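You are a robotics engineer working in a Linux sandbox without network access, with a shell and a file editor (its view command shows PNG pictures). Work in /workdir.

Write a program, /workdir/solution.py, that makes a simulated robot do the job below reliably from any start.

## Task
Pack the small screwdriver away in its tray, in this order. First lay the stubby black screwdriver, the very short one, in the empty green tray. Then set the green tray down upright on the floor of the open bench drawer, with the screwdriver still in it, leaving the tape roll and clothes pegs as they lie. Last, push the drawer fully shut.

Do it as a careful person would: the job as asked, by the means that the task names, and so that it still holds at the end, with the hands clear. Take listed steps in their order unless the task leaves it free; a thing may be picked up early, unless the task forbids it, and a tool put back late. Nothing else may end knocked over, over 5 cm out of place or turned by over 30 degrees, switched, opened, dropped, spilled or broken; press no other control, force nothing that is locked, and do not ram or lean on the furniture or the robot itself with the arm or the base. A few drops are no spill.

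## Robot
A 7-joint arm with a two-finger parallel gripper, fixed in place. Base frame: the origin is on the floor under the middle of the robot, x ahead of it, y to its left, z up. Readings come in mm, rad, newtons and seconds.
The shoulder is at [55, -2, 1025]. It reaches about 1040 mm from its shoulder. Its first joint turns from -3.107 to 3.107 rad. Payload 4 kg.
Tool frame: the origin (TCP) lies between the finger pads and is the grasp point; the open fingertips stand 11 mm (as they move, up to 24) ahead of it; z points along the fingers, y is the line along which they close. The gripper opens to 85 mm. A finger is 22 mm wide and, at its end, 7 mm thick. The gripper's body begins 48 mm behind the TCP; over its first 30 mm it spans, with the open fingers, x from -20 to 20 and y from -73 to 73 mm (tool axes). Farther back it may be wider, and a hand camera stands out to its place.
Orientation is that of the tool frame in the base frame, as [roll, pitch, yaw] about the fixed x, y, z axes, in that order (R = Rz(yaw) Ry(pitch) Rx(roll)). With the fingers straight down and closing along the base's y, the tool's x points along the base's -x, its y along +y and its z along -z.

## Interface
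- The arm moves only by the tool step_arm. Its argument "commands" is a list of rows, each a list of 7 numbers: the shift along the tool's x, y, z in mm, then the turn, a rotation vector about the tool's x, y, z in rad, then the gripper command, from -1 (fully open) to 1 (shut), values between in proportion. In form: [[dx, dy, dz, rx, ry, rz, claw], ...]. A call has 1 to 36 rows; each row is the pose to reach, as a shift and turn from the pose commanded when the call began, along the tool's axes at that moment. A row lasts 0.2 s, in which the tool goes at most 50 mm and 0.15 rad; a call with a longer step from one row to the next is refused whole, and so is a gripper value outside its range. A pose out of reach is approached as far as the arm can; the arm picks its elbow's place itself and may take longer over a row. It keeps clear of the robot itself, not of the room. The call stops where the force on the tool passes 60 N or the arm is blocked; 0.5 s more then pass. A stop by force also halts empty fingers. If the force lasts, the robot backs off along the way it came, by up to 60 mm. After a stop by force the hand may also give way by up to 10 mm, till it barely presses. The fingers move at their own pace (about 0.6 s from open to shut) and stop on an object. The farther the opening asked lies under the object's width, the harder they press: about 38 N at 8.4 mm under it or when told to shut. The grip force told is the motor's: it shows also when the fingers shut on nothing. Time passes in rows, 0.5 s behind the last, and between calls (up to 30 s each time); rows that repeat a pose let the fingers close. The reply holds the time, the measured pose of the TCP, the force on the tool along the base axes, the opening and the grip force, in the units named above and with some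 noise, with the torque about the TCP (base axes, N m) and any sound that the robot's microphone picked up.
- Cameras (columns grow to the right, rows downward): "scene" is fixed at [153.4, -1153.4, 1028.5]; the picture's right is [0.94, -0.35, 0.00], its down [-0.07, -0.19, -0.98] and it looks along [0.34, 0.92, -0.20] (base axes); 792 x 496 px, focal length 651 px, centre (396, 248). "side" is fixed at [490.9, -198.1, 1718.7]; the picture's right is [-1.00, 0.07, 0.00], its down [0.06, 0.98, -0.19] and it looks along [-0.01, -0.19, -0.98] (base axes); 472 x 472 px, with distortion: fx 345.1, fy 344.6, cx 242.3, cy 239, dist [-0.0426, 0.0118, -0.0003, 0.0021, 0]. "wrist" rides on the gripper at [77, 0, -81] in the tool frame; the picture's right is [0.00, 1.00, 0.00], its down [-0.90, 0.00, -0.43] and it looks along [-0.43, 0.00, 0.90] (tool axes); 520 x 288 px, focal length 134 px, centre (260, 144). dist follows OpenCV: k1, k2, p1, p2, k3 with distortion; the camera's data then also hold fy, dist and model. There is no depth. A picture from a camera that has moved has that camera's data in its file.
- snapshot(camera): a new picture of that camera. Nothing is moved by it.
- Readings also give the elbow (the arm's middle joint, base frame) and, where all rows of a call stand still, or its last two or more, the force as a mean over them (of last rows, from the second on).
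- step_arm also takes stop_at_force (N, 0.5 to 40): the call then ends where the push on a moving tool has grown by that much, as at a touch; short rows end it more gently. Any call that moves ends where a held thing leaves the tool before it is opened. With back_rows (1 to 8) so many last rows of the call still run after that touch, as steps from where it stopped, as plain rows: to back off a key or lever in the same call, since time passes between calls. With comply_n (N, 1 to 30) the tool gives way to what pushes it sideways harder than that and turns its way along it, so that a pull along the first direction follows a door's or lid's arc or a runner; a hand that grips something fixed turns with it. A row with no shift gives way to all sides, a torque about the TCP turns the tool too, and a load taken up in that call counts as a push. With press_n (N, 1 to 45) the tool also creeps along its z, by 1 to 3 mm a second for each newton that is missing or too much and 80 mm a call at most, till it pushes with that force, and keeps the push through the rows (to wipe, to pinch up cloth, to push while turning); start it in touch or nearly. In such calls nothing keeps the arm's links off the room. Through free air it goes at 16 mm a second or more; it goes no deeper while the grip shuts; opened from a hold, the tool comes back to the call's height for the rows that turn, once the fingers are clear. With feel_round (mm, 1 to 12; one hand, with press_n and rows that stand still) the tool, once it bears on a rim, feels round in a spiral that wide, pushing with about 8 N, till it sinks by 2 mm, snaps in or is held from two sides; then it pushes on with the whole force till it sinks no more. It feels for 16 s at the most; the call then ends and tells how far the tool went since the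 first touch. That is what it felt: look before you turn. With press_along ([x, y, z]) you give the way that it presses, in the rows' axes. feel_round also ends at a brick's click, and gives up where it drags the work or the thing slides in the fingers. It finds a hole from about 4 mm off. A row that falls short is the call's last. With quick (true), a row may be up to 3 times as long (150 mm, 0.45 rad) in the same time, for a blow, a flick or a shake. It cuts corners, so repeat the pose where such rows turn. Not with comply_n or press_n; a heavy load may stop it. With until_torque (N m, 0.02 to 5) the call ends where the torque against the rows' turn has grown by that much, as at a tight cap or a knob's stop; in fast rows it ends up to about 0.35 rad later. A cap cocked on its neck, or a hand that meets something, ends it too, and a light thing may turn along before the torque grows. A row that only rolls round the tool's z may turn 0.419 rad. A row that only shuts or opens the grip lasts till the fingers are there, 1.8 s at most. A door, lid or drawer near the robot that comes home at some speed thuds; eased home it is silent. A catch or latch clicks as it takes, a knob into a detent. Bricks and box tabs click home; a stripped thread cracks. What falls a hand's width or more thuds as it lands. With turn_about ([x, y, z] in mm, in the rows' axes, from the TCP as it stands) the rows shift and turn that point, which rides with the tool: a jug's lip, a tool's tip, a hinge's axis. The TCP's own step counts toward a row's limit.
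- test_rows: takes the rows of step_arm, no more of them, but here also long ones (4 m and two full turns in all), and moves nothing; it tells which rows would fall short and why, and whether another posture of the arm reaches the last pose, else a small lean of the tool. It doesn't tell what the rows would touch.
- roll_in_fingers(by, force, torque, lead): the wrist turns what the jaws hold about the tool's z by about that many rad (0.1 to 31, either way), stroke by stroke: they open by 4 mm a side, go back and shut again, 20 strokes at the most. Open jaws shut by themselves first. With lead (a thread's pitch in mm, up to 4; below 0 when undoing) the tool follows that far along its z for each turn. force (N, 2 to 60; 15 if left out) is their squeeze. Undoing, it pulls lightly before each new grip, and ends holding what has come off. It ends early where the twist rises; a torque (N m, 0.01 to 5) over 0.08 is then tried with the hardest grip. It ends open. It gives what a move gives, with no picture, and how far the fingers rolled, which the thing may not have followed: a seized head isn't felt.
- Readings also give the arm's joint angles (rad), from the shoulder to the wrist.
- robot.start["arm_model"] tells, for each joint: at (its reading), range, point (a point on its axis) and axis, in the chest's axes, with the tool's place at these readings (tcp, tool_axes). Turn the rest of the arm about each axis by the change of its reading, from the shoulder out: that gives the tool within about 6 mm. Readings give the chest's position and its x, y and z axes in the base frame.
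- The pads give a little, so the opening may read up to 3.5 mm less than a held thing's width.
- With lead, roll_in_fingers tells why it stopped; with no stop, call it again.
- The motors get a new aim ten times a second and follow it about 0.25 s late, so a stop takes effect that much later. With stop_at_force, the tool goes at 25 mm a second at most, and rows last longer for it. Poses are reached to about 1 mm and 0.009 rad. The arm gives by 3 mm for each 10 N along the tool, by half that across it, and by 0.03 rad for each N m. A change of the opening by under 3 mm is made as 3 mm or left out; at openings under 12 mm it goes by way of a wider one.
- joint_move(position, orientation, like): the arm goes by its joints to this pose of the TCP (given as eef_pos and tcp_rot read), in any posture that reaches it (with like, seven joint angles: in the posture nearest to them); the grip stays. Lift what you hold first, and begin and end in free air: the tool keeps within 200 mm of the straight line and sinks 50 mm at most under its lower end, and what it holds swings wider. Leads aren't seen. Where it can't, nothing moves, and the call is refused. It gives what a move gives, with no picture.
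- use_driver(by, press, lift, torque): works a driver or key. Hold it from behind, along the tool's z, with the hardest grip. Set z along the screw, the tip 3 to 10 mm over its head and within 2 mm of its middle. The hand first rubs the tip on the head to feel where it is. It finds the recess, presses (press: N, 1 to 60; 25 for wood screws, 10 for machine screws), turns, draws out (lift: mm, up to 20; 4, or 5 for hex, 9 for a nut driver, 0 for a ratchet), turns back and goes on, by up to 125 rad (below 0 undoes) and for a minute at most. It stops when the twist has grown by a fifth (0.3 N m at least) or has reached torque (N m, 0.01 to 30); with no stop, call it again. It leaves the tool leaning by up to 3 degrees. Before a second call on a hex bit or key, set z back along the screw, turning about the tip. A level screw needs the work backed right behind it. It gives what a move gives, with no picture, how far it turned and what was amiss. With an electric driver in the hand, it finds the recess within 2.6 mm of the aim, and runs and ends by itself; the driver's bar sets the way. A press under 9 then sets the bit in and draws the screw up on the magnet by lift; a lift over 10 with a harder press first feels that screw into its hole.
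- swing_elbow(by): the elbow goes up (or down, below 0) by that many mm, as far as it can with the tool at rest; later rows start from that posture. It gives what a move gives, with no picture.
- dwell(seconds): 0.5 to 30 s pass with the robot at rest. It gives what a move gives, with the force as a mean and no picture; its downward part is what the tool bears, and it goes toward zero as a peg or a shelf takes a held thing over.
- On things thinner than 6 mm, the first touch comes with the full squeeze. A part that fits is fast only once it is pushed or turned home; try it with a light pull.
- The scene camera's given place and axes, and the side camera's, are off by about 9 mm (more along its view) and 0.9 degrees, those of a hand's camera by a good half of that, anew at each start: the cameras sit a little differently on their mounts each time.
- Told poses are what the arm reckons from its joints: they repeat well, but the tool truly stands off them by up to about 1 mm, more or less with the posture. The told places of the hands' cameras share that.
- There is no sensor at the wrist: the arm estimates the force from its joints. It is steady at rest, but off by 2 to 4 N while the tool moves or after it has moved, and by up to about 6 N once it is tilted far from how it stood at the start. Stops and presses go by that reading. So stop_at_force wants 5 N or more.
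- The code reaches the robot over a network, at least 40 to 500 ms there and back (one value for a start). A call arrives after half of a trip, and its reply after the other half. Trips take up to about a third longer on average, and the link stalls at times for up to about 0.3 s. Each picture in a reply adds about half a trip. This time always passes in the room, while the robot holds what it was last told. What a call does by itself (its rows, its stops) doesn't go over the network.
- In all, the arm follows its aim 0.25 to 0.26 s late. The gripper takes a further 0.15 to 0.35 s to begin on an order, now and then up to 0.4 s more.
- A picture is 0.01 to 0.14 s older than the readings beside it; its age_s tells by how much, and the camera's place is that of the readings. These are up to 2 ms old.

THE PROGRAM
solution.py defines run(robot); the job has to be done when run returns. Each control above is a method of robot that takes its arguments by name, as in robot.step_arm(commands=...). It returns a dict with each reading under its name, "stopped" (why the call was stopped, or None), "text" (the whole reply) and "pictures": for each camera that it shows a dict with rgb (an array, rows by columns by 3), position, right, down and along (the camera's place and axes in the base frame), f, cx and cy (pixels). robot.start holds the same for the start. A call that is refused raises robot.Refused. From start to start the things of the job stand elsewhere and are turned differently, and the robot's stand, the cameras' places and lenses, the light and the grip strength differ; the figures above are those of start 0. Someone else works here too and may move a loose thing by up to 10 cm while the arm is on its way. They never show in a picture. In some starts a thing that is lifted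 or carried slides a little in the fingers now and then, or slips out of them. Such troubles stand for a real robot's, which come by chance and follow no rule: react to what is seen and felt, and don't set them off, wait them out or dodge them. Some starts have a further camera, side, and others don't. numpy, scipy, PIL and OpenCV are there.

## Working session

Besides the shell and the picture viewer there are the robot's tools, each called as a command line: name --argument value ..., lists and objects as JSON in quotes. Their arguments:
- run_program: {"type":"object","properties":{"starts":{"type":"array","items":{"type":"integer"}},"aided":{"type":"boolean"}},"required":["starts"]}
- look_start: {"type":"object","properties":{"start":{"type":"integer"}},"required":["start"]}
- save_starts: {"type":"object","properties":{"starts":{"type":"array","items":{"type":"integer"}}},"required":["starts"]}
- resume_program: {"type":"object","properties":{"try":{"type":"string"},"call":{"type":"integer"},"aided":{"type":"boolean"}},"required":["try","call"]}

Start 0 reads:
clock: 0.0
eef_pos: [218.1, -405.0, 1054.4]
tcp_rot: [3.142, 0.0, 3.142]
wrist_force: [0.0, 0.0, 0.0]
moment: [0.0, 0.0, 0.0]
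width: 85.1
grasp_force: 0.1
joint angles: [-1.196, 0.304, 0.007, 1.466, -0.002, 1.372, -1.939]
elbow: [101.0, -119.2, 1425.9]
chest position: [-0.0, -0.1, 1024.9]
chest axes: [[1.0, -0.0002, 0.0], [0.0002, 1.0, 0.0], [0.0, 0.0, 1.0]]
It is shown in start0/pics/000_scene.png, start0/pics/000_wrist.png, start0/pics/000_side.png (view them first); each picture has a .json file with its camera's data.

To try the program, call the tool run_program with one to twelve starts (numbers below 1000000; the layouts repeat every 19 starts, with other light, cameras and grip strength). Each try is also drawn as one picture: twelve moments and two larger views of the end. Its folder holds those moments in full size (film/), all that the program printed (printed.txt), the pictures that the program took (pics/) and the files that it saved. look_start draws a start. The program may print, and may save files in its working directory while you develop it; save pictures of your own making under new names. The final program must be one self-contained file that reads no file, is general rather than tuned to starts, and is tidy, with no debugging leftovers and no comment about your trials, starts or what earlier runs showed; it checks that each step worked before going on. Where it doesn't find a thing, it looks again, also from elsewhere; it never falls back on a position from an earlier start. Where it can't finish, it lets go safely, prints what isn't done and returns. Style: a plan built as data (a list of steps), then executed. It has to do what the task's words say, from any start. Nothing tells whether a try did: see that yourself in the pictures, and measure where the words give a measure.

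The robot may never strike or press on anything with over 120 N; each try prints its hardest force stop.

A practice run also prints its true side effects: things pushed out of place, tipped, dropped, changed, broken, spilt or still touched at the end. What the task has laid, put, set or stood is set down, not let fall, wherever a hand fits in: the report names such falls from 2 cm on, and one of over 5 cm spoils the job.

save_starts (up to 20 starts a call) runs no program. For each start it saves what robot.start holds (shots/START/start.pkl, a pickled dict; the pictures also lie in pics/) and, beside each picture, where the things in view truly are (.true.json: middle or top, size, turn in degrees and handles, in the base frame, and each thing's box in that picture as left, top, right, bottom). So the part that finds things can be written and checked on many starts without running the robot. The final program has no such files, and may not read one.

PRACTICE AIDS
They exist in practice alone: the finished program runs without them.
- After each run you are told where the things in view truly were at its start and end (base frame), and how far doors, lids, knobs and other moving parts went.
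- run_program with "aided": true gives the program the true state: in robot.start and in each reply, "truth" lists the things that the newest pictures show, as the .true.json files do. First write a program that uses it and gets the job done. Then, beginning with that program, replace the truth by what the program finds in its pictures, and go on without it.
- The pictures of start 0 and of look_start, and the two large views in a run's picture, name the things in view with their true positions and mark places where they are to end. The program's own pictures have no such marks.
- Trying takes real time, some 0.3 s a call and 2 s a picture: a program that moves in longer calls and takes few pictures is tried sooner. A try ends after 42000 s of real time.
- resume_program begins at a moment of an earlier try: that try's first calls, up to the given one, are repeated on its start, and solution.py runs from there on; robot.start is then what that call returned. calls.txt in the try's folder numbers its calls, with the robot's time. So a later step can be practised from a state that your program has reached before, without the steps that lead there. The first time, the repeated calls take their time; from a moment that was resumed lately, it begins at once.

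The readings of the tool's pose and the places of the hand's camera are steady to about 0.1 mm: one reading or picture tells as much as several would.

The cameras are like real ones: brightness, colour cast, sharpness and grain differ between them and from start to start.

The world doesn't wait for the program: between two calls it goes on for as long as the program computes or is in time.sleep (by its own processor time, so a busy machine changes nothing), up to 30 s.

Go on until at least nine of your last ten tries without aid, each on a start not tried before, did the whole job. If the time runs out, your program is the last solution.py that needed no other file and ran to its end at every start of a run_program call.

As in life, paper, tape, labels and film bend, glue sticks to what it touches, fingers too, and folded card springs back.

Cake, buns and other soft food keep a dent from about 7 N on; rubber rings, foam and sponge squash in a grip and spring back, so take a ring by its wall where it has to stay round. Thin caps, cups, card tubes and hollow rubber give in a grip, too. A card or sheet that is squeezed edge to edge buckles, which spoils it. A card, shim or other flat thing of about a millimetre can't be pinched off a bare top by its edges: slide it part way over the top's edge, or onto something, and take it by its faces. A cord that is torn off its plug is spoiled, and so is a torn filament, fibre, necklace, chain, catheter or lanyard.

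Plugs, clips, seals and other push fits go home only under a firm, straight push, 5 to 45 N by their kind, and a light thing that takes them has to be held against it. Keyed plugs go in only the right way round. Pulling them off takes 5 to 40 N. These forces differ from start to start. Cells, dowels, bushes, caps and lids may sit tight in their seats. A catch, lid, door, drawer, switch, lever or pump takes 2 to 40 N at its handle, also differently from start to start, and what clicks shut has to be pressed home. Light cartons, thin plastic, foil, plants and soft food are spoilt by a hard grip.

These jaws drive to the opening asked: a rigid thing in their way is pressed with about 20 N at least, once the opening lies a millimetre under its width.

```bash
cd /workdir && ls -laR . | head -50 && cat start0/pics/*.json
```

```text
.:
total 16
drwxr-xr-x  4 agent agent 4096 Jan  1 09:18 .
drwxr-xr-x 22 root  root  4096 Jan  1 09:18 ..
drwxr-xr-x  2 agent agent 4096 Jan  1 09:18 pics
drwxr-xr-x  3 agent agent 4096 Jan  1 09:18 start0

./pics:
total 8
drwxr-xr-x 2 agent agent 4096 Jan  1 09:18 .
drwxr-xr-x 4 agent agent 4096 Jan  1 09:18 ..

./start0:
total 12
drwxr-xr-x 3 agent agent 4096 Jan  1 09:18 .
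drwxr-xr-x 4 agent agent 4096 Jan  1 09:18 ..
drwxr-xr-x 2 agent agent 4096 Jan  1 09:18 pics

./start0/pics:
total 1100
drwxr-xr-x 2 agent agent   4096 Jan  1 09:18 .
drwxr-xr-x 3 agent agent   4096 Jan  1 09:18 ..
-rw-r--r-- 1 agent agent    198 Jan  1  1970 000_scene.json
-rw-r--r-- 1 agent agent 548724 Jan  1  1970 000_scene.png
-rw-r--r-- 1 agent agent    274 Jan  1  1970 000_side.json
-rw-r--r-- 1 agent agent 342393 Jan  1  1970 000_side.png
-rw-r--r-- 1 agent agent    195 Jan  1  1970 000_wrist.json
-rw-r--r-- 1 agent agent 209189 Jan  1  1970 000_wrist.png
{"position": [153.4, -1153.4, 1028.5], "right": [0.9372, -0.3487, 0.0], "down": [-0.0707, -0.1901, -0.9792], "along": [0.3414, 0.9177, -0.2029], "f": 650.8, "cx": 396.0, "cy": 248.0, "age_s": 0.034}{"position": [490.9, -198.1, 1718.7], "right": [-0.9979, 0.065, 0.0], "down": [0.0638, 0.9788, -0.1947], "along": [-0.0127, -0.1943, -0.9809], "f": 345.1, "cx": 242.3, "cy": 239.0, "fy": 344.6, "dist": [-0.0426, 0.0118, -0.0003, 0.0021, 0], "model": "radial", "age_s": 0.05}{"position": [141.6, -404.5, 1135.7], "right": [0.0008, 1.0, -0.0007], "down": [0.9031, -0.0004, 0.4294], "along": [0.4294, -0.001, -0.9031], "f": 134.2, "cx": 260.0, "cy": 144.0, "age_s": 0.042}
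```

View /workdir/start0/pics/000_scene.png

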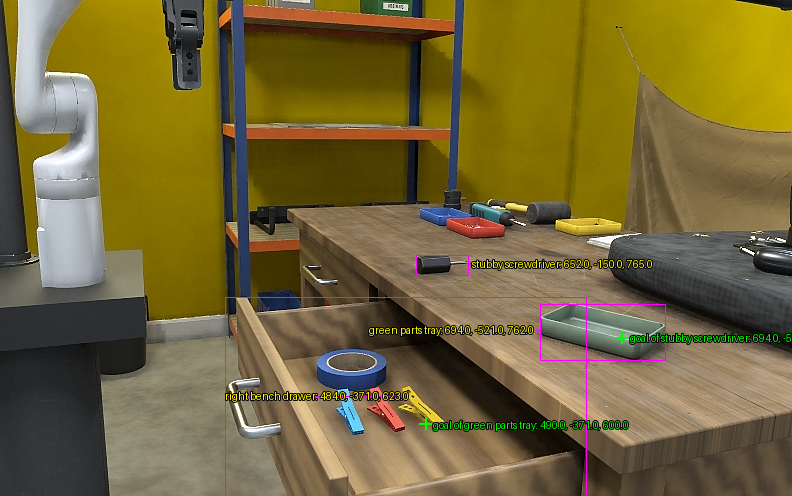

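View /workdir/start0/pics/000_wrist.png

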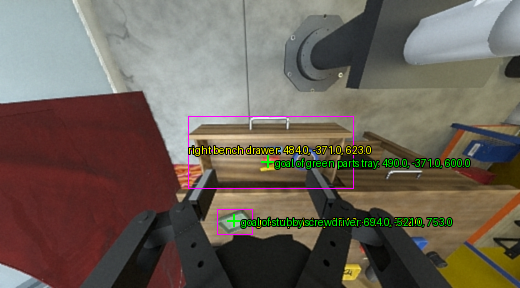

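View /workdir/start0/pics/000_side.png

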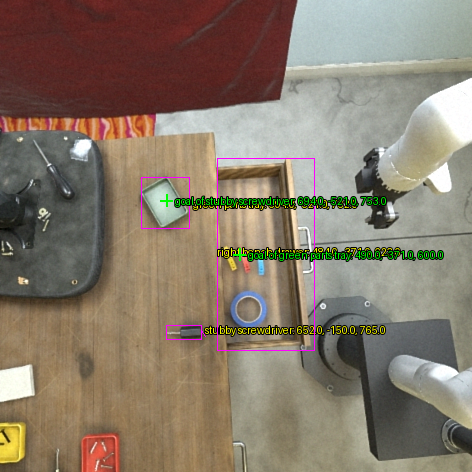

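save_starts --starts '[0,1,2,3,4,5,6,7,8,9,10,11,12,13,14,15,16,17,18]'

```text
shots/0: start.pkl, pics/000_scene.true.json, pics/000_wrist.true.json, pics/000_side.true.json
shots/1: start.pkl, pics/000_scene.true.json, pics/000_wrist.true.json, pics/000_side.true.json
shots/2: start.pkl, pics/000_scene.true.json, pics/000_wrist.true.json, pics/000_side.true.json
shots/3: start.pkl, pics/000_scene.true.json, pics/000_wrist.true.json, pics/000_side.true.json
shots/4: start.pkl, pics/000_scene.true.json, pics/000_wrist.true.json, pics/000_side.true.json
shots/5: start.pkl, pics/000_scene.true.json, pics/000_wrist.true.json, pics/000_side.true.json
shots/6: start.pkl, pics/000_scene.true.json, pics/000_wrist.true.json, pics/000_side.true.json
shots/7: start.pkl, pics/000_scene.true.json, pics/000_wrist.true.json, pics/000_side.true.json
shots/8: start.pkl, pics/000_scene.true.json, pics/000_wrist.true.json, pics/000_side.true.json
shots/9: start.pkl, pics/000_scene.true.json, pics/000_wrist.true.json, pics/000_side.true.json
shots/10: start.pkl, pics/000_scene.true.json, pics/000_wrist.true.json, pics/000_side.true.json
shots/11: start.pkl, pics/000_scene.true.json, pics/000_wrist.true.json, pics/000_side.true.json
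shots/12: start.pkl, pics/000_scene.true.json, pics/000_wrist.true.json, pics/000_side.true.json
shots/13: start.pkl, pics/000_scene.true.json, pics/000_wrist.true.json, pics/000_side.true.json
shots/14: start.pkl, pics/000_scene.true.json, pics/000_wrist.true.json, pics/000_side.true.json
shots/15: start.pkl, pics/000_scene.true.json, pics/000_wrist.true.json, pics/000_side.true.json
shots/16: start.pkl, pics/000_scene.true.json, pics/000_wrist.true.json, pics/000_side.true.json
shots/17: start.pkl, pics/000_scene.true.json, pics/000_wrist.true.json, pics/000_side.true.json
shots/18: start.pkl, pics/000_scene.true.json, pics/000_wrist.true.json, pics/000_side.true.json
```

```bash
cd /workdir && ls -R shots | head -40; python3 -c "import sys,cv2,numpy,scipy,PIL; print(sys.version, cv2.__version__, numpy.__version__, scipy.__version__, PIL.__version__)"; nproc; free -g; pip list 2>/dev/null
```

```text
shots:
0
1
10
11
12
13
14
15
16
17
18
2
3
4
5
6
7
8
9

shots/0:
pics
start.pkl

shots/0/pics:
000_scene.json
000_scene.png
000_scene.true.json
000_side.json
000_side.png
000_side.true.json
000_wrist.json
000_wrist.png
000_wrist.true.json

shots/1:
pics
start.pkl

3.13.15 (main, Aug  5 2026, 12:25:43) [GCC 15.3.0] 4.12.0 2.3.5 1.16.1 12.3.0
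2
               total        used        free      shared  buff/cache   available
Mem:               3           0           3           0           0           3
Swap:              0           0           0
```

```bash
cd /workdir && cat shots/0/pics/000_scene.true.json; echo; cat shots/0/pics/000_side.true.json; echo; python3 -c "
import pickle,numpy as np
s=pickle.load(open('shots/0/start.pkl','rb'))
for k,v in s.items():
    if k=='pictures':
        for c,p in v.items(): print(c,{a:(b if a!='rgb' else b.shape) for a,b in p.items()})
    else: print(k,repr(v))
"
```

```text
{"time_s": 0.0, "things": [{"name": "stubby screwdriver", "centre": [652.0, -150.0, 765.0], "size": [34.0, 29.0, 95.0], "yaw": -90.0, "tilt": 90, "foot_top_z": [750.0, 779.0], "handles": [[632.0, -150.0, 765.0]], "box": [416, 255, 468, 275]}, {"name": "the green parts tray", "top": [694.0, -521.0, 753.0], "size": [110.0, 70.0], "yaw": 117.0}, {"name": "green parts tray", "centre": [694.0, -521.0, 762.0], "size": [130.0, 90.0, 25.0], "yaw": 117.0, "tilt": 0, "foot_top_z": [750.0, 775.0], "box": [540, 304, 665, 360]}, {"name": "the right bench drawer", "top": [490.0, -371.0, 600.0], "size": [512.0, 260.0], "yaw": -90.0}, {"name": "right bench drawer", "centre": [484.0, -371.0, 623.0], "handles": [[264.0, -371.0, 655.0]], "moves": "slides", "axis": [-1.0, 0.0, 0.0], "now": 250.0, "shut_open": [0.0, 330.0], "box": [225, 297, 586, 496]}]}
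{"time_s": 0.0, "things": [{"name": "stubby screwdriver", "centre": [652.0, -150.0, 765.0], "size": [34.0, 29.0, 95.0], "yaw": -90.0, "tilt": 90, "foot_top_z": [750.0, 779.0], "handles": [[632.0, -150.0, 765.0]], "box": [166, 325, 201, 339]}, {"name": "the green parts tray", "top": [694.0, -521.0, 753.0], "size": [110.0, 70.0], "yaw": 117.0}, {"name": "green parts tray", "centre": [694.0, -521.0, 762.0], "size": [130.0, 90.0, 25.0], "yaw": 117.0, "tilt": 0, "foot_top_z": [750.0, 775.0], "box": [141, 177, 189, 228]}, {"name": "the right bench drawer", "top": [490.0, -371.0, 600.0], "size": [512.0, 260.0], "yaw": -90.0}, {"name": "right bench drawer", "centre": [484.0, -371.0, 623.0], "handles": [[264.0, -371.0, 655.0]], "moves": "slides", "axis": [-1.0, 0.0, 0.0], "now": 250.0, "shut_open": [0.0, 330.0], "box": [217, 158, 314, 350]}]}
stopped None
text 'clock: 0.0\neef_pos: [218.1, -405.0, 1054.4]\ntcp_rot: [3.142, 0.0, 3.142]\nwrist_force: [0.0, 0.0, 0.0]\nmoment: [0.0, 0.0, 0.0]\nwidth: 85.1\ngrasp_force: 0.1\njoint angles: [-1.196, 0.304, 0.007, 1.466, -0.002, 1.372, -1.939]\nelbow: [101.0, -119.2, 1425.9]\nchest position: [-0.0, -0.1, 1024.9]\nchest axes: [[1.0, -0.0002, 0.0], [0.0002, 1.0, 0.0], [0.0, 0.0, 1.0]]'
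clock 0.0
eef_pos [218.1, -405.0, 1054.4]
tcp_rot [3.142, 0.0, 3.142]
wrist_force [0.0, 0.0, 0.0]
moment [0.0, 0.0, 0.0]
width 85.1
grasp_force 0.1
joint angles [-1.196, 0.304, 0.007, 1.466, -0.002, 1.372, -1.939]
elbow [101.0, -119.2, 1425.9]
chest position [-0.0, -0.1, 1024.9]
chest axes [[1.0, -0.0002, 0.0], [0.0002, 1.0, 0.0], [0.0, 0.0, 1.0]]
scene {'position': array([  153.4, -1153.4,  1028.5]), 'right': array([ 0.9372, -0.3487,  0.    ]), 'down': array([-0.0707, -0.1901, -0.9792]), 'along': array([ 0.3414,  0.9177, -0.2029]), 'f': 650.8, 'cx': 396.0, 'cy': 248.0, 'age_s': 0.034, 'rgb': (496, 792, 3)}
wrist {'position': array([ 141.6, -404.5, 1135.7]), 'right': array([ 8.e-04,  1.e+00, -7.e-04]), 'down': array([ 9.031e-01, -4.000e-04,  4.294e-01]), 'along': array([ 0.4294, -0.001 , -0.9031]), 'f': 134.2, 'cx': 260.0, 'cy': 144.0, 'age_s': 0.042, 'rgb': (288, 520, 3)}
side {'position': array([ 490.9, -198.1, 1718.7]), 'right': array([-0.9979,  0.065 ,  0.    ]), 'down': array([ 0.0638,  0.9788, -0.1947]), 'along': array([-0.0127, -0.1943, -0.9809]), 'f': 345.1, 'cx': 242.3, 'cy': 239.0, 'fy': 344.6, 'dist': array([-0.0426,  0.0118, -0.0003,  0.0021,  0.    ]), 'model': 'radial', 'age_s': 0.05, 'rgb': (472, 472, 3)}
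arm_model {'at': [-1.19607, 0.30439, 0.00768, 1.46573, -0.00227, 1.37113, -1.93836], 'range': [[-3.05433, 3.05433], [-2.19911, 2.19911], [-3.05433, 3.05433], [0.03491, 2.53073], [-3.05433, 3.05433], [-2.04204, 2.04204], [-3.05433, 3.05433]], 'point': [[60.0, 0.0, -128.4], [55.0, -2.0, 0.0], [72.2, -63.0, 200.7], [101.2, -119.4, 401.4], [180.5, -307.8, 360.1], [217.9, -404.6, 339.1], [218.1, -404.6, 171.7]], 'axis': [[0.0, 0.0, 1.0], [0.9306, 0.3661, 0.0], [-0.1097, 0.2789, -0.954], [0.9332, 0.3593, -0.0023], [-0.3518, 0.9149, 0.198], [0.9334, 0.3589, 0.0], [-0.0002, 0.0004, 1.0]], 'slides': [False, False, False, False, False, False, False], 'tcp': [218.1, -404.7, 29.6], 'tool_axes': [[-1.0, 0.0006, -0.0002], [0.0006, 1.0, -0.0004], [0.0002, -0.0004, -1.0]]}
```

```bash
cd /workdir && python3 -c "
import pickle,json,numpy as np
for i in range(19):
    s=pickle.load(open(f'shots/{i}/start.pkl','rb'))
    print(i,s['eef_pos'],s['tcp_rot'],list(s['pictures']), [ (p['rgb'].shape, round(p['f'])) for p in s['pictures'].values()], s['pictures']['scene']['position'])
    seen={}
    for c in s['pictures']:
        t=json.load(open(f'shots/{i}/pics/000_{c}.true.json'))
        for o in (t if isinstance(t,list) else t.get('things',t)):
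            seen.setdefault(o['name'],o)
    for o in seen.values(): print('    ',{k:v for k,v in o.items() if k!='box'})
"
```

```text
0 [218.1, -405.0, 1054.4] [3.142, 0.0, 3.142] ['scene', 'wrist', 'side'] [((496, 792, 3), 651), ((288, 520, 3), 134), ((472, 472, 3), 345)] [  153.4 -1153.4  1028.5]
     {'name': 'stubby screwdriver', 'centre': [652.0, -150.0, 765.0], 'size': [34.0, 29.0, 95.0], 'yaw': -90.0, 'tilt': 90, 'foot_top_z': [750.0, 779.0], 'handles': [[632.0, -150.0, 765.0]]}
     {'name': 'the green parts tray', 'top': [694.0, -521.0, 753.0], 'size': [110.0, 70.0], 'yaw': 117.0}
     {'name': 'green parts tray', 'centre': [694.0, -521.0, 762.0], 'size': [130.0, 90.0, 25.0], 'yaw': 117.0, 'tilt': 0, 'foot_top_z': [750.0, 775.0]}
     {'name': 'the right bench drawer', 'top': [490.0, -371.0, 600.0], 'size': [512.0, 260.0], 'yaw': -90.0}
     {'name': 'right bench drawer', 'centre': [484.0, -371.0, 623.0], 'handles': [[264.0, -371.0, 655.0]], 'moves': 'slides', 'axis': [-1.0, 0.0, 0.0], 'now': 250.0, 'shut_open': [0.0, 330.0]}
1 [475.7, 262.1, 1001.1] [-3.142, 0.0, 3.142] ['scene', 'wrist', 'side'] [((496, 792, 3), 678), ((288, 520, 3), 134), ((472, 472, 3), 398)] [-505.8  182.1 1031. ]
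     {'name': 'stubby screwdriver', 'centre': [150.0, 653.0, 765.0], 'size': [34.0, 29.0, 95.0], 'yaw': 0.0, 'tilt': 90, 'foot_top_z': [750.0, 779.0], 'handles': [[150.0, 632.0, 765.0]]}
     {'name': 'the green parts tray', 'top': [367.0, 681.0, 753.0], 'size': [110.0, 70.0], 'yaw': -157.0}
     {'name': 'green parts tray', 'centre': [367.0, 681.0, 762.0], 'size': [130.0, 90.0, 25.0], 'yaw': -157.0, 'tilt': 0, 'foot_top_z': [750.0, 775.0]}
     {'name': 'the right bench drawer', 'top': [371.0, 490.0, 600.0], 'size': [512.0, 260.0], 'yaw': 0.0}
     {'name': 'right bench drawer', 'centre': [371.0, 485.0, 623.0], 'handles': [[371.0, 264.0, 655.0]], 'moves': 'slides', 'axis': [0.0, -1.0, 0.0], 'now': 250.0, 'shut_open': [0.0, 330.0]}
     {'name': 'jaw of the blue spare peg', 'centre': [352.0, 420.0, 615.0], 'moves': 'turns', 'axis': [0.0, -1.0, 0.0], 'pivot': [352.0, 420.0, 609.0], 'now': -0.0, 'shut_open': [0.0, 22.0]}
     {'name': 'clothes peg', 'centre': [347.0, 420.0, 601.0], 'size': [78.0, 15.0, 17.0], 'yaw': 0.0, 'tilt': 10, 'foot_top_z': [586.0, 617.0]}
2 [319.6, 344.3, 978.5] [-3.141, -0.002, 3.14] ['scene', 'wrist', 'side'] [((496, 792, 3), 681), ((288, 520, 3), 134), ((472, 472, 3), 418)] [-197.9  567.9 1024.2]
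     {'name': 'stubby screwdriver', 'centre': [638.0, 426.0, 765.0], 'size': [34.0, 29.0, 95.0], 'yaw': -45.0, 'tilt': 90, 'foot_top_z': [750.0, 779.0], 'handles': [[624.0, 412.0, 765.0]]}
     {'name': 'the green parts tray', 'top': [771.0, 329.0, 753.0], 'size': [110.0, 70.0], 'yaw': 165.0}
     {'name': 'green parts tray', 'centre': [771.0, 329.0, 762.0], 'size': [130.0, 90.0, 25.0], 'yaw': 165.0, 'tilt': 0, 'foot_top_z': [750.0, 775.0]}
     {'name': 'the right bench drawer', 'top': [680.0, 155.0, 600.0], 'size': [512.0, 260.0], 'yaw': -45.0}
     {'name': 'right bench drawer', 'centre': [676.0, 151.0, 623.0], 'handles': [[520.0, -5.0, 655.0]], 'moves': 'slides', 'axis': [-0.71, -0.71, 0.0], 'now': 250.0, 'shut_open': [0.0, 330.0]}
     {'name': 'masking tape', 'centre': [544.0, 262.0, 612.0], 'size': [112.0, 112.0, 25.0], 'yaw': -45.0, 'tilt': 0, 'foot_top_z': [600.0, 625.0]}
3 [428.2, 136.7, 973.9] [3.142, -0.002, 3.14] ['scene', 'wrist', 'side'] [((496, 792, 3), 681), ((288, 520, 3), 134), ((472, 472, 3), 458)] [ 855.7 -722.5 1133.5]
     {'name': 'stubby screwdriver', 'centre': [674.0, 391.0, 765.0], 'size': [34.0, 29.0, 95.0], 'yaw': -45.0, 'tilt': 90, 'foot_top_z': [750.0, 779.0], 'handles': [[659.0, 376.0, 765.0]]}
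     {'name': 'the green parts tray', 'top': [846.0, 242.0, 753.0], 'size': [110.0, 70.0], 'yaw': 128.0}
     {'name': 'green parts tray', 'centre': [846.0, 242.0, 762.0], 'size': [130.0, 90.0, 25.0], 'yaw': 128.0, 'tilt': 0, 'foot_top_z': [750.0, 775.0]}
     {'name': 'the right bench drawer', 'top': [715.0, 119.0, 600.0], 'size': [512.0, 260.0], 'yaw': -45.0}
     {'name': 'right bench drawer', 'centre': [711.0, 115.0, 623.0], 'handles': [[555.0, -40.0, 655.0]], 'moves': 'slides', 'axis': [-0.71, -0.71, 0.0], 'now': 250.0, 'shut_open': [0.0, 330.0]}
     {'name': 'masking tape', 'centre': [580.0, 226.0, 612.0], 'size': [112.0, 112.0, 25.0], 'yaw': -45.0, 'tilt': 0, 'foot_top_z': [600.0, 625.0]}
     {'name': 'jaw of the blue spare peg', 'centre': [652.0, 83.0, 615.0], 'moves': 'turns', 'axis': [-0.71, -0.71, 0.0], 'pivot': [652.0, 83.0, 609.0], 'now': -0.0, 'shut_open': [0.0, 22.0]}
     {'name': 'clothes peg', 'centre': [649.0, 87.0, 601.0], 'size': [78.0, 15.0, 17.0], 'yaw': -45.0, 'tilt': 10, 'foot_top_z': [586.0, 617.0]}
     {'name': 'jaw of the red spare peg', 'centre': [695.0, 112.0, 615.0], 'moves': 'turns', 'axis': [-0.57, -0.82, 0.0], 'pivot': [695.0, 112.0, 609.0], 'now': -0.0, 'shut_open': [0.0, 22.0]}
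4 [237.7, 453.8, 988.0] [-3.141, 0.0, -3.14] ['scene', 'wrist', 'side'] [((496, 792, 3), 681), ((288, 520, 3), 134), ((472, 472, 3), 519)] [1140.7 -502.9 1036.7]
     {'name': 'stubby screwdriver', 'centre': [603.0, 391.0, 765.0], 'size': [34.0, 29.0, 95.0], 'yaw': -45.0, 'tilt': 90, 'foot_top_z': [750.0, 779.0], 'handles': [[588.0, 376.0, 765.0]]}
     {'name': 'the green parts tray', 'top': [696.0, 328.0, 753.0], 'size': [110.0, 70.0], 'yaw': 26.0}
     {'name': 'green parts tray', 'centre': [696.0, 328.0, 762.0], 'size': [130.0, 90.0, 25.0], 'yaw': 26.0, 'tilt': 0, 'foot_top_z': [750.0, 775.0]}
     {'name': 'the right bench drawer', 'top': [644.0, 120.0, 600.0], 'size': [512.0, 260.0], 'yaw': -45.0}
     {'name': 'right bench drawer', 'centre': [640.0, 116.0, 623.0], 'handles': [[485.0, -40.0, 655.0]], 'moves': 'slides', 'axis': [-0.71, -0.71, 0.0], 'now': 250.0, 'shut_open': [0.0, 330.0]}
5 [457.6, 41.0, 1050.1] [-3.141, 0.0, 3.142] ['scene', 'wrist', 'side'] [((496, 792, 3), 681), ((288, 520, 3), 134), ((472, 472, 3), 424)] [-315.4  910.5 1208.6]
     {'name': 'stubby screwdriver', 'centre': [603.0, 391.0, 765.0], 'size': [34.0, 29.0, 95.0], 'yaw': -45.0, 'tilt': 90, 'foot_top_z': [750.0, 779.0], 'handles': [[588.0, 376.0, 765.0]]}
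     {'name': 'the green parts tray', 'top': [874.0, 105.0, 753.0], 'size': [110.0, 70.0], 'yaw': 133.0}
     {'name': 'green parts tray', 'centre': [874.0, 105.0, 762.0], 'size': [130.0, 90.0, 25.0], 'yaw': 133.0, 'tilt': 0, 'foot_top_z': [750.0, 775.0]}
     {'name': 'the right bench drawer', 'top': [644.0, 120.0, 600.0], 'size': [512.0, 260.0], 'yaw': -45.0}
     {'name': 'right bench drawer', 'centre': [640.0, 116.0, 623.0], 'handles': [[485.0, -40.0, 655.0]], 'moves': 'slides', 'axis': [-0.71, -0.71, 0.0], 'now': 250.0, 'shut_open': [0.0, 330.0]}
6 [176.5, 424.7, 1059.4] [3.14, 0.002, 3.141] ['scene', 'wrist', 'side'] [((496, 792, 3), 605), ((288, 520, 3), 134), ((472, 472, 3), 380)] [ 200.3 -553.2  986.6]
     {'name': 'stubby screwdriver', 'centre': [703.0, 550.0, 765.0], 'size': [34.0, 29.0, 95.0], 'yaw': -90.0, 'tilt': 90, 'foot_top_z': [750.0, 779.0], 'handles': [[682.0, 550.0, 765.0]]}
     {'name': 'the green parts tray', 'top': [825.0, 122.0, 753.0], 'size': [110.0, 70.0], 'yaw': -77.0}
     {'name': 'green parts tray', 'centre': [825.0, 122.0, 762.0], 'size': [130.0, 90.0, 25.0], 'yaw': -77.0, 'tilt': 0, 'foot_top_z': [750.0, 775.0]}
     {'name': 'the right bench drawer', 'top': [540.0, 329.0, 600.0], 'size': [512.0, 260.0], 'yaw': -90.0}
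     {'name': 'right bench drawer', 'centre': [535.0, 329.0, 623.0], 'handles': [[314.0, 329.0, 655.0]], 'moves': 'slides', 'axis': [-1.0, 0.0, 0.0], 'now': 250.0, 'shut_open': [0.0, 330.0]}
7 [131.2, 462.1, 1023.2] [3.138, 0.0, -3.142] ['scene', 'wrist', 'side'] [((496, 792, 3), 681), ((288, 520, 3), 134), ((472, 472, 3), 481)] [1062.6 -401.8 1315.3]
     {'name': 'stubby screwdriver', 'centre': [150.0, 653.0, 765.0], 'size': [34.0, 29.0, 95.0], 'yaw': 0.0, 'tilt': 90, 'foot_top_z': [750.0, 779.0], 'handles': [[150.0, 632.0, 765.0]]}
     {'name': 'the green parts tray', 'top': [335.0, 748.0, 753.0], 'size': [110.0, 70.0], 'yaw': -137.0}
     {'name': 'green parts tray', 'centre': [335.0, 748.0, 762.0], 'size': [130.0, 90.0, 25.0], 'yaw': -137.0, 'tilt': 0, 'foot_top_z': [750.0, 775.0]}
     {'name': 'the right bench drawer', 'top': [371.0, 490.0, 600.0], 'size': [512.0, 260.0], 'yaw': 0.0}
     {'name': 'right bench drawer', 'centre': [371.0, 485.0, 623.0], 'handles': [[371.0, 264.0, 655.0]], 'moves': 'slides', 'axis': [0.0, -1.0, 0.0], 'now': 250.0, 'shut_open': [0.0, 330.0]}
     {'name': 'masking tape', 'centre': [200.0, 470.0, 612.0], 'size': [112.0, 112.0, 25.0], 'yaw': 0.0, 'tilt': 0, 'foot_top_z': [600.0, 625.0]}
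8 [486.6, -241.8, 1027.3] [-3.142, 0.0, 3.14] ['scene', 'wrist', 'side'] [((496, 792, 3), 657), ((288, 520, 3), 134), ((472, 472, 3), 384)] [ 312.3 -712.6 1170.7]
     {'name': 'stubby screwdriver', 'centre': [603.0, 320.0, 765.0], 'size': [34.0, 29.0, 95.0], 'yaw': -45.0, 'tilt': 90, 'foot_top_z': [750.0, 779.0], 'handles': [[588.0, 305.0, 765.0]]}
     {'name': 'the green parts tray', 'top': [779.0, 267.0, 753.0], 'size': [110.0, 70.0], 'yaw': -114.0}
     {'name': 'green parts tray', 'centre': [779.0, 267.0, 762.0], 'size': [130.0, 90.0, 25.0], 'yaw': -114.0, 'tilt': 0, 'foot_top_z': [750.0, 775.0]}
     {'name': 'the right bench drawer', 'top': [644.0, 49.0, 600.0], 'size': [512.0, 260.0], 'yaw': -45.0}
     {'name': 'right bench drawer', 'centre': [640.0, 45.0, 623.0], 'handles': [[485.0, -111.0, 655.0]], 'moves': 'slides', 'axis': [-0.71, -0.71, 0.0], 'now': 250.0, 'shut_open': [0.0, 330.0]}
9 [164.3, 430.3, 984.3] [3.14, 0.001, -3.14] ['scene', 'wrist', 'side'] [((496, 792, 3), 681), ((288, 520, 3), 134), ((472, 472, 3), 467)] [1169.5  351.6 1144.2]
     {'name': 'stubby screwdriver', 'centre': [150.0, 653.0, 765.0], 'size': [34.0, 29.0, 95.0], 'yaw': 0.0, 'tilt': 90, 'foot_top_z': [750.0, 779.0], 'handles': [[150.0, 632.0, 765.0]]}
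     {'name': 'the green parts tray', 'top': [166.0, 820.0, 753.0], 'size': [110.0, 70.0], 'yaw': 129.0}
     {'name': 'green parts tray', 'centre': [166.0, 820.0, 762.0], 'size': [130.0, 90.0, 25.0], 'yaw': 129.0, 'tilt': 0, 'foot_top_z': [750.0, 775.0]}
     {'name': 'the right bench drawer', 'top': [371.0, 490.0, 600.0], 'size': [512.0, 260.0], 'yaw': 0.0}
     {'name': 'right bench drawer', 'centre': [371.0, 485.0, 623.0], 'handles': [[371.0, 264.0, 655.0]], 'moves': 'slides', 'axis': [0.0, -1.0, 0.0], 'now': 250.0, 'shut_open': [0.0, 330.0]}
     {'name': 'masking tape', 'centre': [200.0, 470.0, 612.0], 'size': [112.0, 112.0, 25.0], 'yaw': 0.0, 'tilt': 0, 'foot_top_z': [600.0, 625.0]}
     {'name': 'jaw of the blue spare peg', 'centre': [352.0, 420.0, 615.0], 'moves': 'turns', 'axis': [0.0, -1.0, 0.0], 'pivot': [352.0, 420.0, 609.0], 'now': -0.0, 'shut_open': [0.0, 22.0]}
     {'name': 'jaw of the red spare peg', 'centre': [362.0, 470.0, 615.0], 'moves': 'turns', 'axis': [0.17, -0.98, 0.0], 'pivot': [362.0, 470.0, 609.0], 'now': -0.0, 'shut_open': [0.0, 22.0]}
     {'name': 'clothes peg', 'centre': [347.0, 420.0, 601.0], 'size': [78.0, 15.0, 17.0], 'yaw': 0.0, 'tilt': 10, 'foot_top_z': [586.0, 617.0]}
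     {'name': 'jaw of the yellow spare peg', 'centre': [372.0, 521.0, 615.0], 'moves': 'turns', 'axis': [0.34, -0.94, 0.0], 'pivot': [372.0, 521.0, 609.0], 'now': -0.0, 'shut_open': [0.0, 22.0]}
10 [506.1, -189.4, 1030.0] [-3.14, 0.002, -3.14] ['scene', 'wrist', 'side'] [((496, 792, 3), 679), ((288, 520, 3), 134), ((472, 472, 3), 469)] [-196.2  486.8  963.8]
     {'name': 'stubby screwdriver', 'centre': [638.0, 356.0, 765.0], 'size': [34.0, 29.0, 95.0], 'yaw': -45.0, 'tilt': 90, 'foot_top_z': [750.0, 779.0], 'handles': [[624.0, 341.0, 765.0]]}
     {'name': 'the green parts tray', 'top': [704.0, 231.0, 753.0], 'size': [110.0, 70.0], 'yaw': 63.0}
     {'name': 'green parts tray', 'centre': [704.0, 231.0, 762.0], 'size': [130.0, 90.0, 25.0], 'yaw': 63.0, 'tilt': 0, 'foot_top_z': [750.0, 775.0]}
     {'name': 'the right bench drawer', 'top': [680.0, 84.0, 600.0], 'size': [512.0, 260.0], 'yaw': -45.0}
     {'name': 'right bench drawer', 'centre': [676.0, 80.0, 623.0], 'handles': [[520.0, -76.0, 655.0]], 'moves': 'slides', 'axis': [-0.71, -0.71, 0.0], 'now': 250.0, 'shut_open': [0.0, 330.0]}
11 [351.5, -317.4, 1029.7] [3.142, 0.0, 3.142] ['scene', 'wrist', 'side'] [((496, 792, 3), 615), ((288, 520, 3), 134), ((472, 472, 3), 339)] [-112.7 -624.1 1019.6]
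     {'name': 'stubby screwdriver', 'centre': [886.0, -108.0, 765.0], 'size': [34.0, 29.0, 95.0], 'yaw': -135.0, 'tilt': 90, 'foot_top_z': [750.0, 779.0], 'handles': [[871.0, -93.0, 765.0]]}
     {'name': 'the green parts tray', 'top': [771.0, -386.0, 753.0], 'size': [110.0, 70.0], 'yaw': -19.0}
     {'name': 'green parts tray', 'centre': [771.0, -386.0, 762.0], 'size': [130.0, 90.0, 25.0], 'yaw': -19.0, 'tilt': 0, 'foot_top_z': [750.0, 775.0]}
     {'name': 'the right bench drawer', 'top': [614.0, -149.0, 600.0], 'size': [512.0, 260.0], 'yaw': -135.0}
     {'name': 'right bench drawer', 'centre': [610.0, -145.0, 623.0], 'handles': [[454.0, 11.0, 655.0]], 'moves': 'slides', 'axis': [-0.71, 0.71, 0.0], 'now': 250.0, 'shut_open': [0.0, 330.0]}
12 [350.9, 241.1, 985.9] [3.141, 0.0, 3.141] ['scene', 'wrist', 'side'] [((496, 792, 3), 681), ((288, 520, 3), 134), ((472, 472, 3), 456)] [-280.8  455.2 1105.4]
     {'name': 'stubby screwdriver', 'centre': [532.0, 391.0, 765.0], 'size': [34.0, 29.0, 95.0], 'yaw': -45.0, 'tilt': 90, 'foot_top_z': [750.0, 779.0], 'handles': [[517.0, 376.0, 765.0]]}
     {'name': 'the green parts tray', 'top': [626.0, 288.0, 753.0], 'size': [110.0, 70.0], 'yaw': 46.0}
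     {'name': 'green parts tray', 'centre': [626.0, 288.0, 762.0], 'size': [130.0, 90.0, 25.0], 'yaw': 46.0, 'tilt': 0, 'foot_top_z': [750.0, 775.0]}
     {'name': 'the right bench drawer', 'top': [574.0, 120.0, 600.0], 'size': [512.0, 260.0], 'yaw': -45.0}
     {'name': 'right bench drawer', 'centre': [570.0, 116.0, 623.0], 'handles': [[414.0, -40.0, 655.0]], 'moves': 'slides', 'axis': [-0.71, -0.71, 0.0], 'now': 250.0, 'shut_open': [0.0, 330.0]}
     {'name': 'masking tape', 'centre': [438.0, 226.0, 612.0], 'size': [112.0, 112.0, 25.0], 'yaw': -45.0, 'tilt': 0, 'foot_top_z': [600.0, 625.0]}
     {'name': 'jaw of the blue spare peg', 'centre': [510.0, 84.0, 615.0], 'moves': 'turns', 'axis': [-0.71, -0.71, 0.0], 'pivot': [510.0, 84.0, 609.0], 'now': -0.0, 'shut_open': [0.0, 22.0]}
     {'name': 'jaw of the red spare peg', 'centre': [553.0, 112.0, 615.0], 'moves': 'turns', 'axis': [-0.57, -0.82, 0.0], 'pivot': [553.0, 112.0, 609.0], 'now': -0.0, 'shut_open': [0.0, 22.0]}
     {'name': 'clothes peg', 'centre': [507.0, 87.0, 601.0], 'size': [78.0, 15.0, 17.0], 'yaw': -45.0, 'tilt': 10, 'foot_top_z': [586.0, 617.0]}
13 [-77.1, 453.0, 1007.2] [-3.14, 0.0, 3.141] ['scene', 'wrist', 'side'] [((496, 792, 3), 681), ((288, 520, 3), 134), ((472, 472, 3), 486)] [-587.3  127.1 1076.1]
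     {'name': 'stubby screwdriver', 'centre': [150.0, 653.0, 765.0], 'size': [34.0, 29.0, 95.0], 'yaw': 0.0, 'tilt': 90, 'foot_top_z': [750.0, 779.0], 'handles': [[150.0, 632.0, 765.0]]}
     {'name': 'the green parts tray', 'top': [282.0, 623.0, 753.0], 'size': [110.0, 70.0], 'yaw': 47.0}
     {'name': 'green parts tray', 'centre': [282.0, 623.0, 762.0], 'size': [130.0, 90.0, 25.0], 'yaw': 47.0, 'tilt': 0, 'foot_top_z': [750.0, 775.0]}
     {'name': 'the right bench drawer', 'top': [371.0, 490.0, 600.0], 'size': [512.0, 260.0], 'yaw': 0.0}
     {'name': 'right bench drawer', 'centre': [371.0, 485.0, 623.0], 'handles': [[371.0, 264.0, 655.0]], 'moves': 'slides', 'axis': [0.0, -1.0, 0.0], 'now': 250.0, 'shut_open': [0.0, 330.0]}
14 [522.2, -15.8, 1026.4] [3.142, 0.002, -3.142] ['scene', 'wrist', 'side'] [((496, 792, 3), 681), ((288, 520, 3), 134), ((472, 472, 3), 423)] [1209.4 -356.  1124.9]
     {'name': 'stubby screwdriver', 'centre': [567.0, 426.0, 765.0], 'size': [34.0, 29.0, 95.0], 'yaw': -45.0, 'tilt': 90, 'foot_top_z': [750.0, 779.0], 'handles': [[553.0, 412.0, 765.0]]}
     {'name': 'the green parts tray', 'top': [707.0, 258.0, 753.0], 'size': [110.0, 70.0], 'yaw': -20.0}
     {'name': 'green parts tray', 'centre': [707.0, 258.0, 762.0], 'size': [130.0, 90.0, 25.0], 'yaw': -20.0, 'tilt': 0, 'foot_top_z': [750.0, 775.0]}
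     {'name': 'the right bench drawer', 'top': [609.0, 155.0, 600.0], 'size': [512.0, 260.0], 'yaw': -45.0}
     {'name': 'right bench drawer', 'centre': [605.0, 151.0, 623.0], 'handles': [[449.0, -5.0, 655.0]], 'moves': 'slides', 'axis': [-0.71, -0.71, 0.0], 'now': 250.0, 'shut_open': [0.0, 330.0]}
     {'name': 'jaw of the blue spare peg', 'centre': [546.0, 119.0, 615.0], 'moves': 'turns', 'axis': [-0.71, -0.71, 0.0], 'pivot': [546.0, 119.0, 609.0], 'now': -0.0, 'shut_open': [0.0, 22.0]}
     {'name': 'clothes peg', 'centre': [543.0, 122.0, 601.0], 'size': [78.0, 15.0, 17.0], 'yaw': -45.0, 'tilt': 10, 'foot_top_z': [586.0, 617.0]}
     {'name': 'jaw of the red spare peg', 'centre': [588.0, 148.0, 615.0], 'moves': 'turns', 'axis': [-0.57, -0.82, 0.0], 'pivot': [588.0, 148.0, 609.0], 'now': -0.0, 'shut_open': [0.0, 22.0]}
15 [537.6, -77.9, 989.3] [-3.141, 0.0, -3.138] ['scene', 'wrist', 'side'] [((496, 792, 3), 681), ((288, 520, 3), 134), ((472, 472, 3), 466)] [  45.   788.4 1004.7]
     {'name': 'stubby screwdriver', 'centre': [603.0, 391.0, 765.0], 'size': [34.0, 29.0, 95.0], 'yaw': -45.0, 'tilt': 90, 'foot_top_z': [750.0, 779.0], 'handles': [[588.0, 376.0, 765.0]]}
     {'name': 'the green parts tray', 'top': [677.0, 287.0, 753.0], 'size': [110.0, 70.0], 'yaw': 32.0}
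     {'name': 'green parts tray', 'centre': [677.0, 287.0, 762.0], 'size': [130.0, 90.0, 25.0], 'yaw': 32.0, 'tilt': 0, 'foot_top_z': [750.0, 775.0]}
     {'name': 'the right bench drawer', 'top': [644.0, 120.0, 600.0], 'size': [512.0, 260.0], 'yaw': -45.0}
     {'name': 'right bench drawer', 'centre': [640.0, 116.0, 623.0], 'handles': [[485.0, -40.0, 655.0]], 'moves': 'slides', 'axis': [-0.71, -0.71, 0.0], 'now': 250.0, 'shut_open': [0.0, 330.0]}
     {'name': 'jaw of the blue spare peg', 'centre': [581.0, 84.0, 615.0], 'moves': 'turns', 'axis': [-0.71, -0.71, 0.0], 'pivot': [581.0, 84.0, 609.0], 'now': -0.0, 'shut_open': [0.0, 22.0]}
     {'name': 'clothes peg', 'centre': [578.0, 87.0, 601.0], 'size': [78.0, 15.0, 17.0], 'yaw': -45.0, 'tilt': 10, 'foot_top_z': [586.0, 617.0]}
     {'name': 'jaw of the red spare peg', 'centre': [624.0, 112.0, 615.0], 'moves': 'turns', 'axis': [-0.57, -0.82, 0.0], 'pivot': [624.0, 112.0, 609.0], 'now': -0.0, 'shut_open': [0.0, 22.0]}
16 [251.1, -385.2, 1040.6] [3.141, 0.0, 3.141] ['scene', 'wrist', 'side'] [((496, 792, 3), 681), ((288, 520, 3), 134), ((472, 472, 3), 470)] [ -28.1 -944.6 1104.9]
     {'name': 'stubby screwdriver', 'centre': [702.0, -100.0, 765.0], 'size': [34.0, 29.0, 95.0], 'yaw': -90.0, 'tilt': 90, 'foot_top_z': [750.0, 779.0], 'handles': [[682.0, -100.0, 765.0]]}
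     {'name': 'the green parts tray', 'top': [774.0, -231.0, 753.0], 'size': [110.0, 70.0], 'yaw': -128.0}
     {'name': 'green parts tray', 'centre': [774.0, -231.0, 762.0], 'size': [130.0, 90.0, 25.0], 'yaw': -128.0, 'tilt': 0, 'foot_top_z': [750.0, 775.0]}
     {'name': 'the right bench drawer', 'top': [540.0, -321.0, 600.0], 'size': [512.0, 260.0], 'yaw': -90.0}
     {'name': 'right bench drawer', 'centre': [534.0, -321.0, 623.0], 'handles': [[314.0, -321.0, 655.0]], 'moves': 'slides', 'axis': [-1.0, 0.0, 0.0], 'now': 250.0, 'shut_open': [0.0, 330.0]}
17 [392.7, 376.2, 975.1] [3.14, 0.0, -3.14] ['scene', 'wrist', 'side'] [((496, 792, 3), 681), ((288, 520, 3), 134), ((472, 472, 3), 378)] [-166.   513.9 1093.2]
     {'name': 'stubby screwdriver', 'centre': [603.0, 391.0, 765.0], 'size': [34.0, 29.0, 95.0], 'yaw': -45.0, 'tilt': 90, 'foot_top_z': [750.0, 779.0], 'handles': [[588.0, 376.0, 765.0]]}
     {'name': 'the green parts tray', 'top': [818.0, 299.0, 753.0], 'size': [110.0, 70.0], 'yaw': -16.0}
     {'name': 'green parts tray', 'centre': [818.0, 299.0, 762.0], 'size': [130.0, 90.0, 25.0], 'yaw': -16.0, 'tilt': 0, 'foot_top_z': [750.0, 775.0]}
     {'name': 'the right bench drawer', 'top': [644.0, 120.0, 600.0], 'size': [512.0, 260.0], 'yaw': -45.0}
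     {'name': 'right bench drawer', 'centre': [640.0, 116.0, 623.0], 'handles': [[485.0, -40.0, 655.0]], 'moves': 'slides', 'axis': [-0.71, -0.71, 0.0], 'now': 250.0, 'shut_open': [0.0, 330.0]}
     {'name': 'masking tape', 'centre': [509.0, 226.0, 612.0], 'size': [112.0, 112.0, 25.0], 'yaw': -45.0, 'tilt': 0, 'foot_top_z': [600.0, 625.0]}
18 [301.5, 347.0, 1050.0] [-3.142, 0.0, -3.142] ['scene', 'wrist', 'side'] [((496, 792, 3), 681), ((288, 520, 3), 134), ((472, 472, 3), 556)] [1048.8 -259.8 1015.8]
     {'name': 'stubby screwdriver', 'centre': [461.0, 674.0, 765.0], 'size': [34.0, 29.0, 95.0], 'yaw': -45.0, 'tilt': 90, 'foot_top_z': [750.0, 779.0], 'handles': [[447.0, 659.0, 765.0]]}
     {'name': 'the green parts tray', 'top': [698.0, 423.0, 753.0], 'size': [110.0, 70.0], 'yaw': 128.0}
     {'name': 'green parts tray', 'centre': [698.0, 423.0, 762.0], 'size': [130.0, 90.0, 25.0], 'yaw': 128.0, 'tilt': 0, 'foot_top_z': [750.0, 775.0]}
     {'name': 'the right bench drawer', 'top': [503.0, 402.0, 600.0], 'size': [512.0, 260.0], 'yaw': -45.0}
     {'name': 'right bench drawer', 'centre': [499.0, 398.0, 623.0], 'handles': [[343.0, 242.0, 655.0]], 'moves': 'slides', 'axis': [-0.71, -0.71, 0.0], 'now': 250.0, 'shut_open': [0.0, 330.0]}
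```

```bash
cd /workdir && mkdir -p dev && cat > dev/mont.py <<'E'
import sys,cv2,numpy as np
def mont(ims,cols,labels=None):
    h=max(i.shape[0] for i in ims);w=max(i.shape[1] for i in ims)
    rows=(len(ims)+cols-1)//cols
    M=np.zeros((rows*h,cols*w,3),np.uint8)
    for k,i in enumerate(ims):
        r,c=divmod(k,cols); M[r*h:r*h+i.shape[0],c*w:c*w+i.shape[1]]=i
        if labels: cv2.putText(M,str(labels[k]),(c*w+4,r*h+18),cv2.FONT_HERSHEY_SIMPLEX,0.6,(0,255,255),2)
    return M
E
python3 -c "
import sys; sys.path.insert(0,'dev')
from mont import *
for n,r in enumerate([range(0,12),range(12,19)]):
    cv2.imwrite(f'dev/side{n}.png',mont([cv2.imread(f'shots/{i}/pics/000_side.png') for i in r],4,list(r)))
for n,r in enumerate([range(0,6),range(6,12),range(12,19)]):
    cv2.imwrite(f'dev/scene{n}.png',mont([cv2.imread(f'shots/{i}/pics/000_scene.png') for i in r],2,list(r)))
r=range(19)
cv2.imwrite(f'dev/wrist.png',mont([cv2.imread(f'shots/{i}/pics/000_wrist.png') for i in r],4,list(r)))
"
```

```text
(no output)
```

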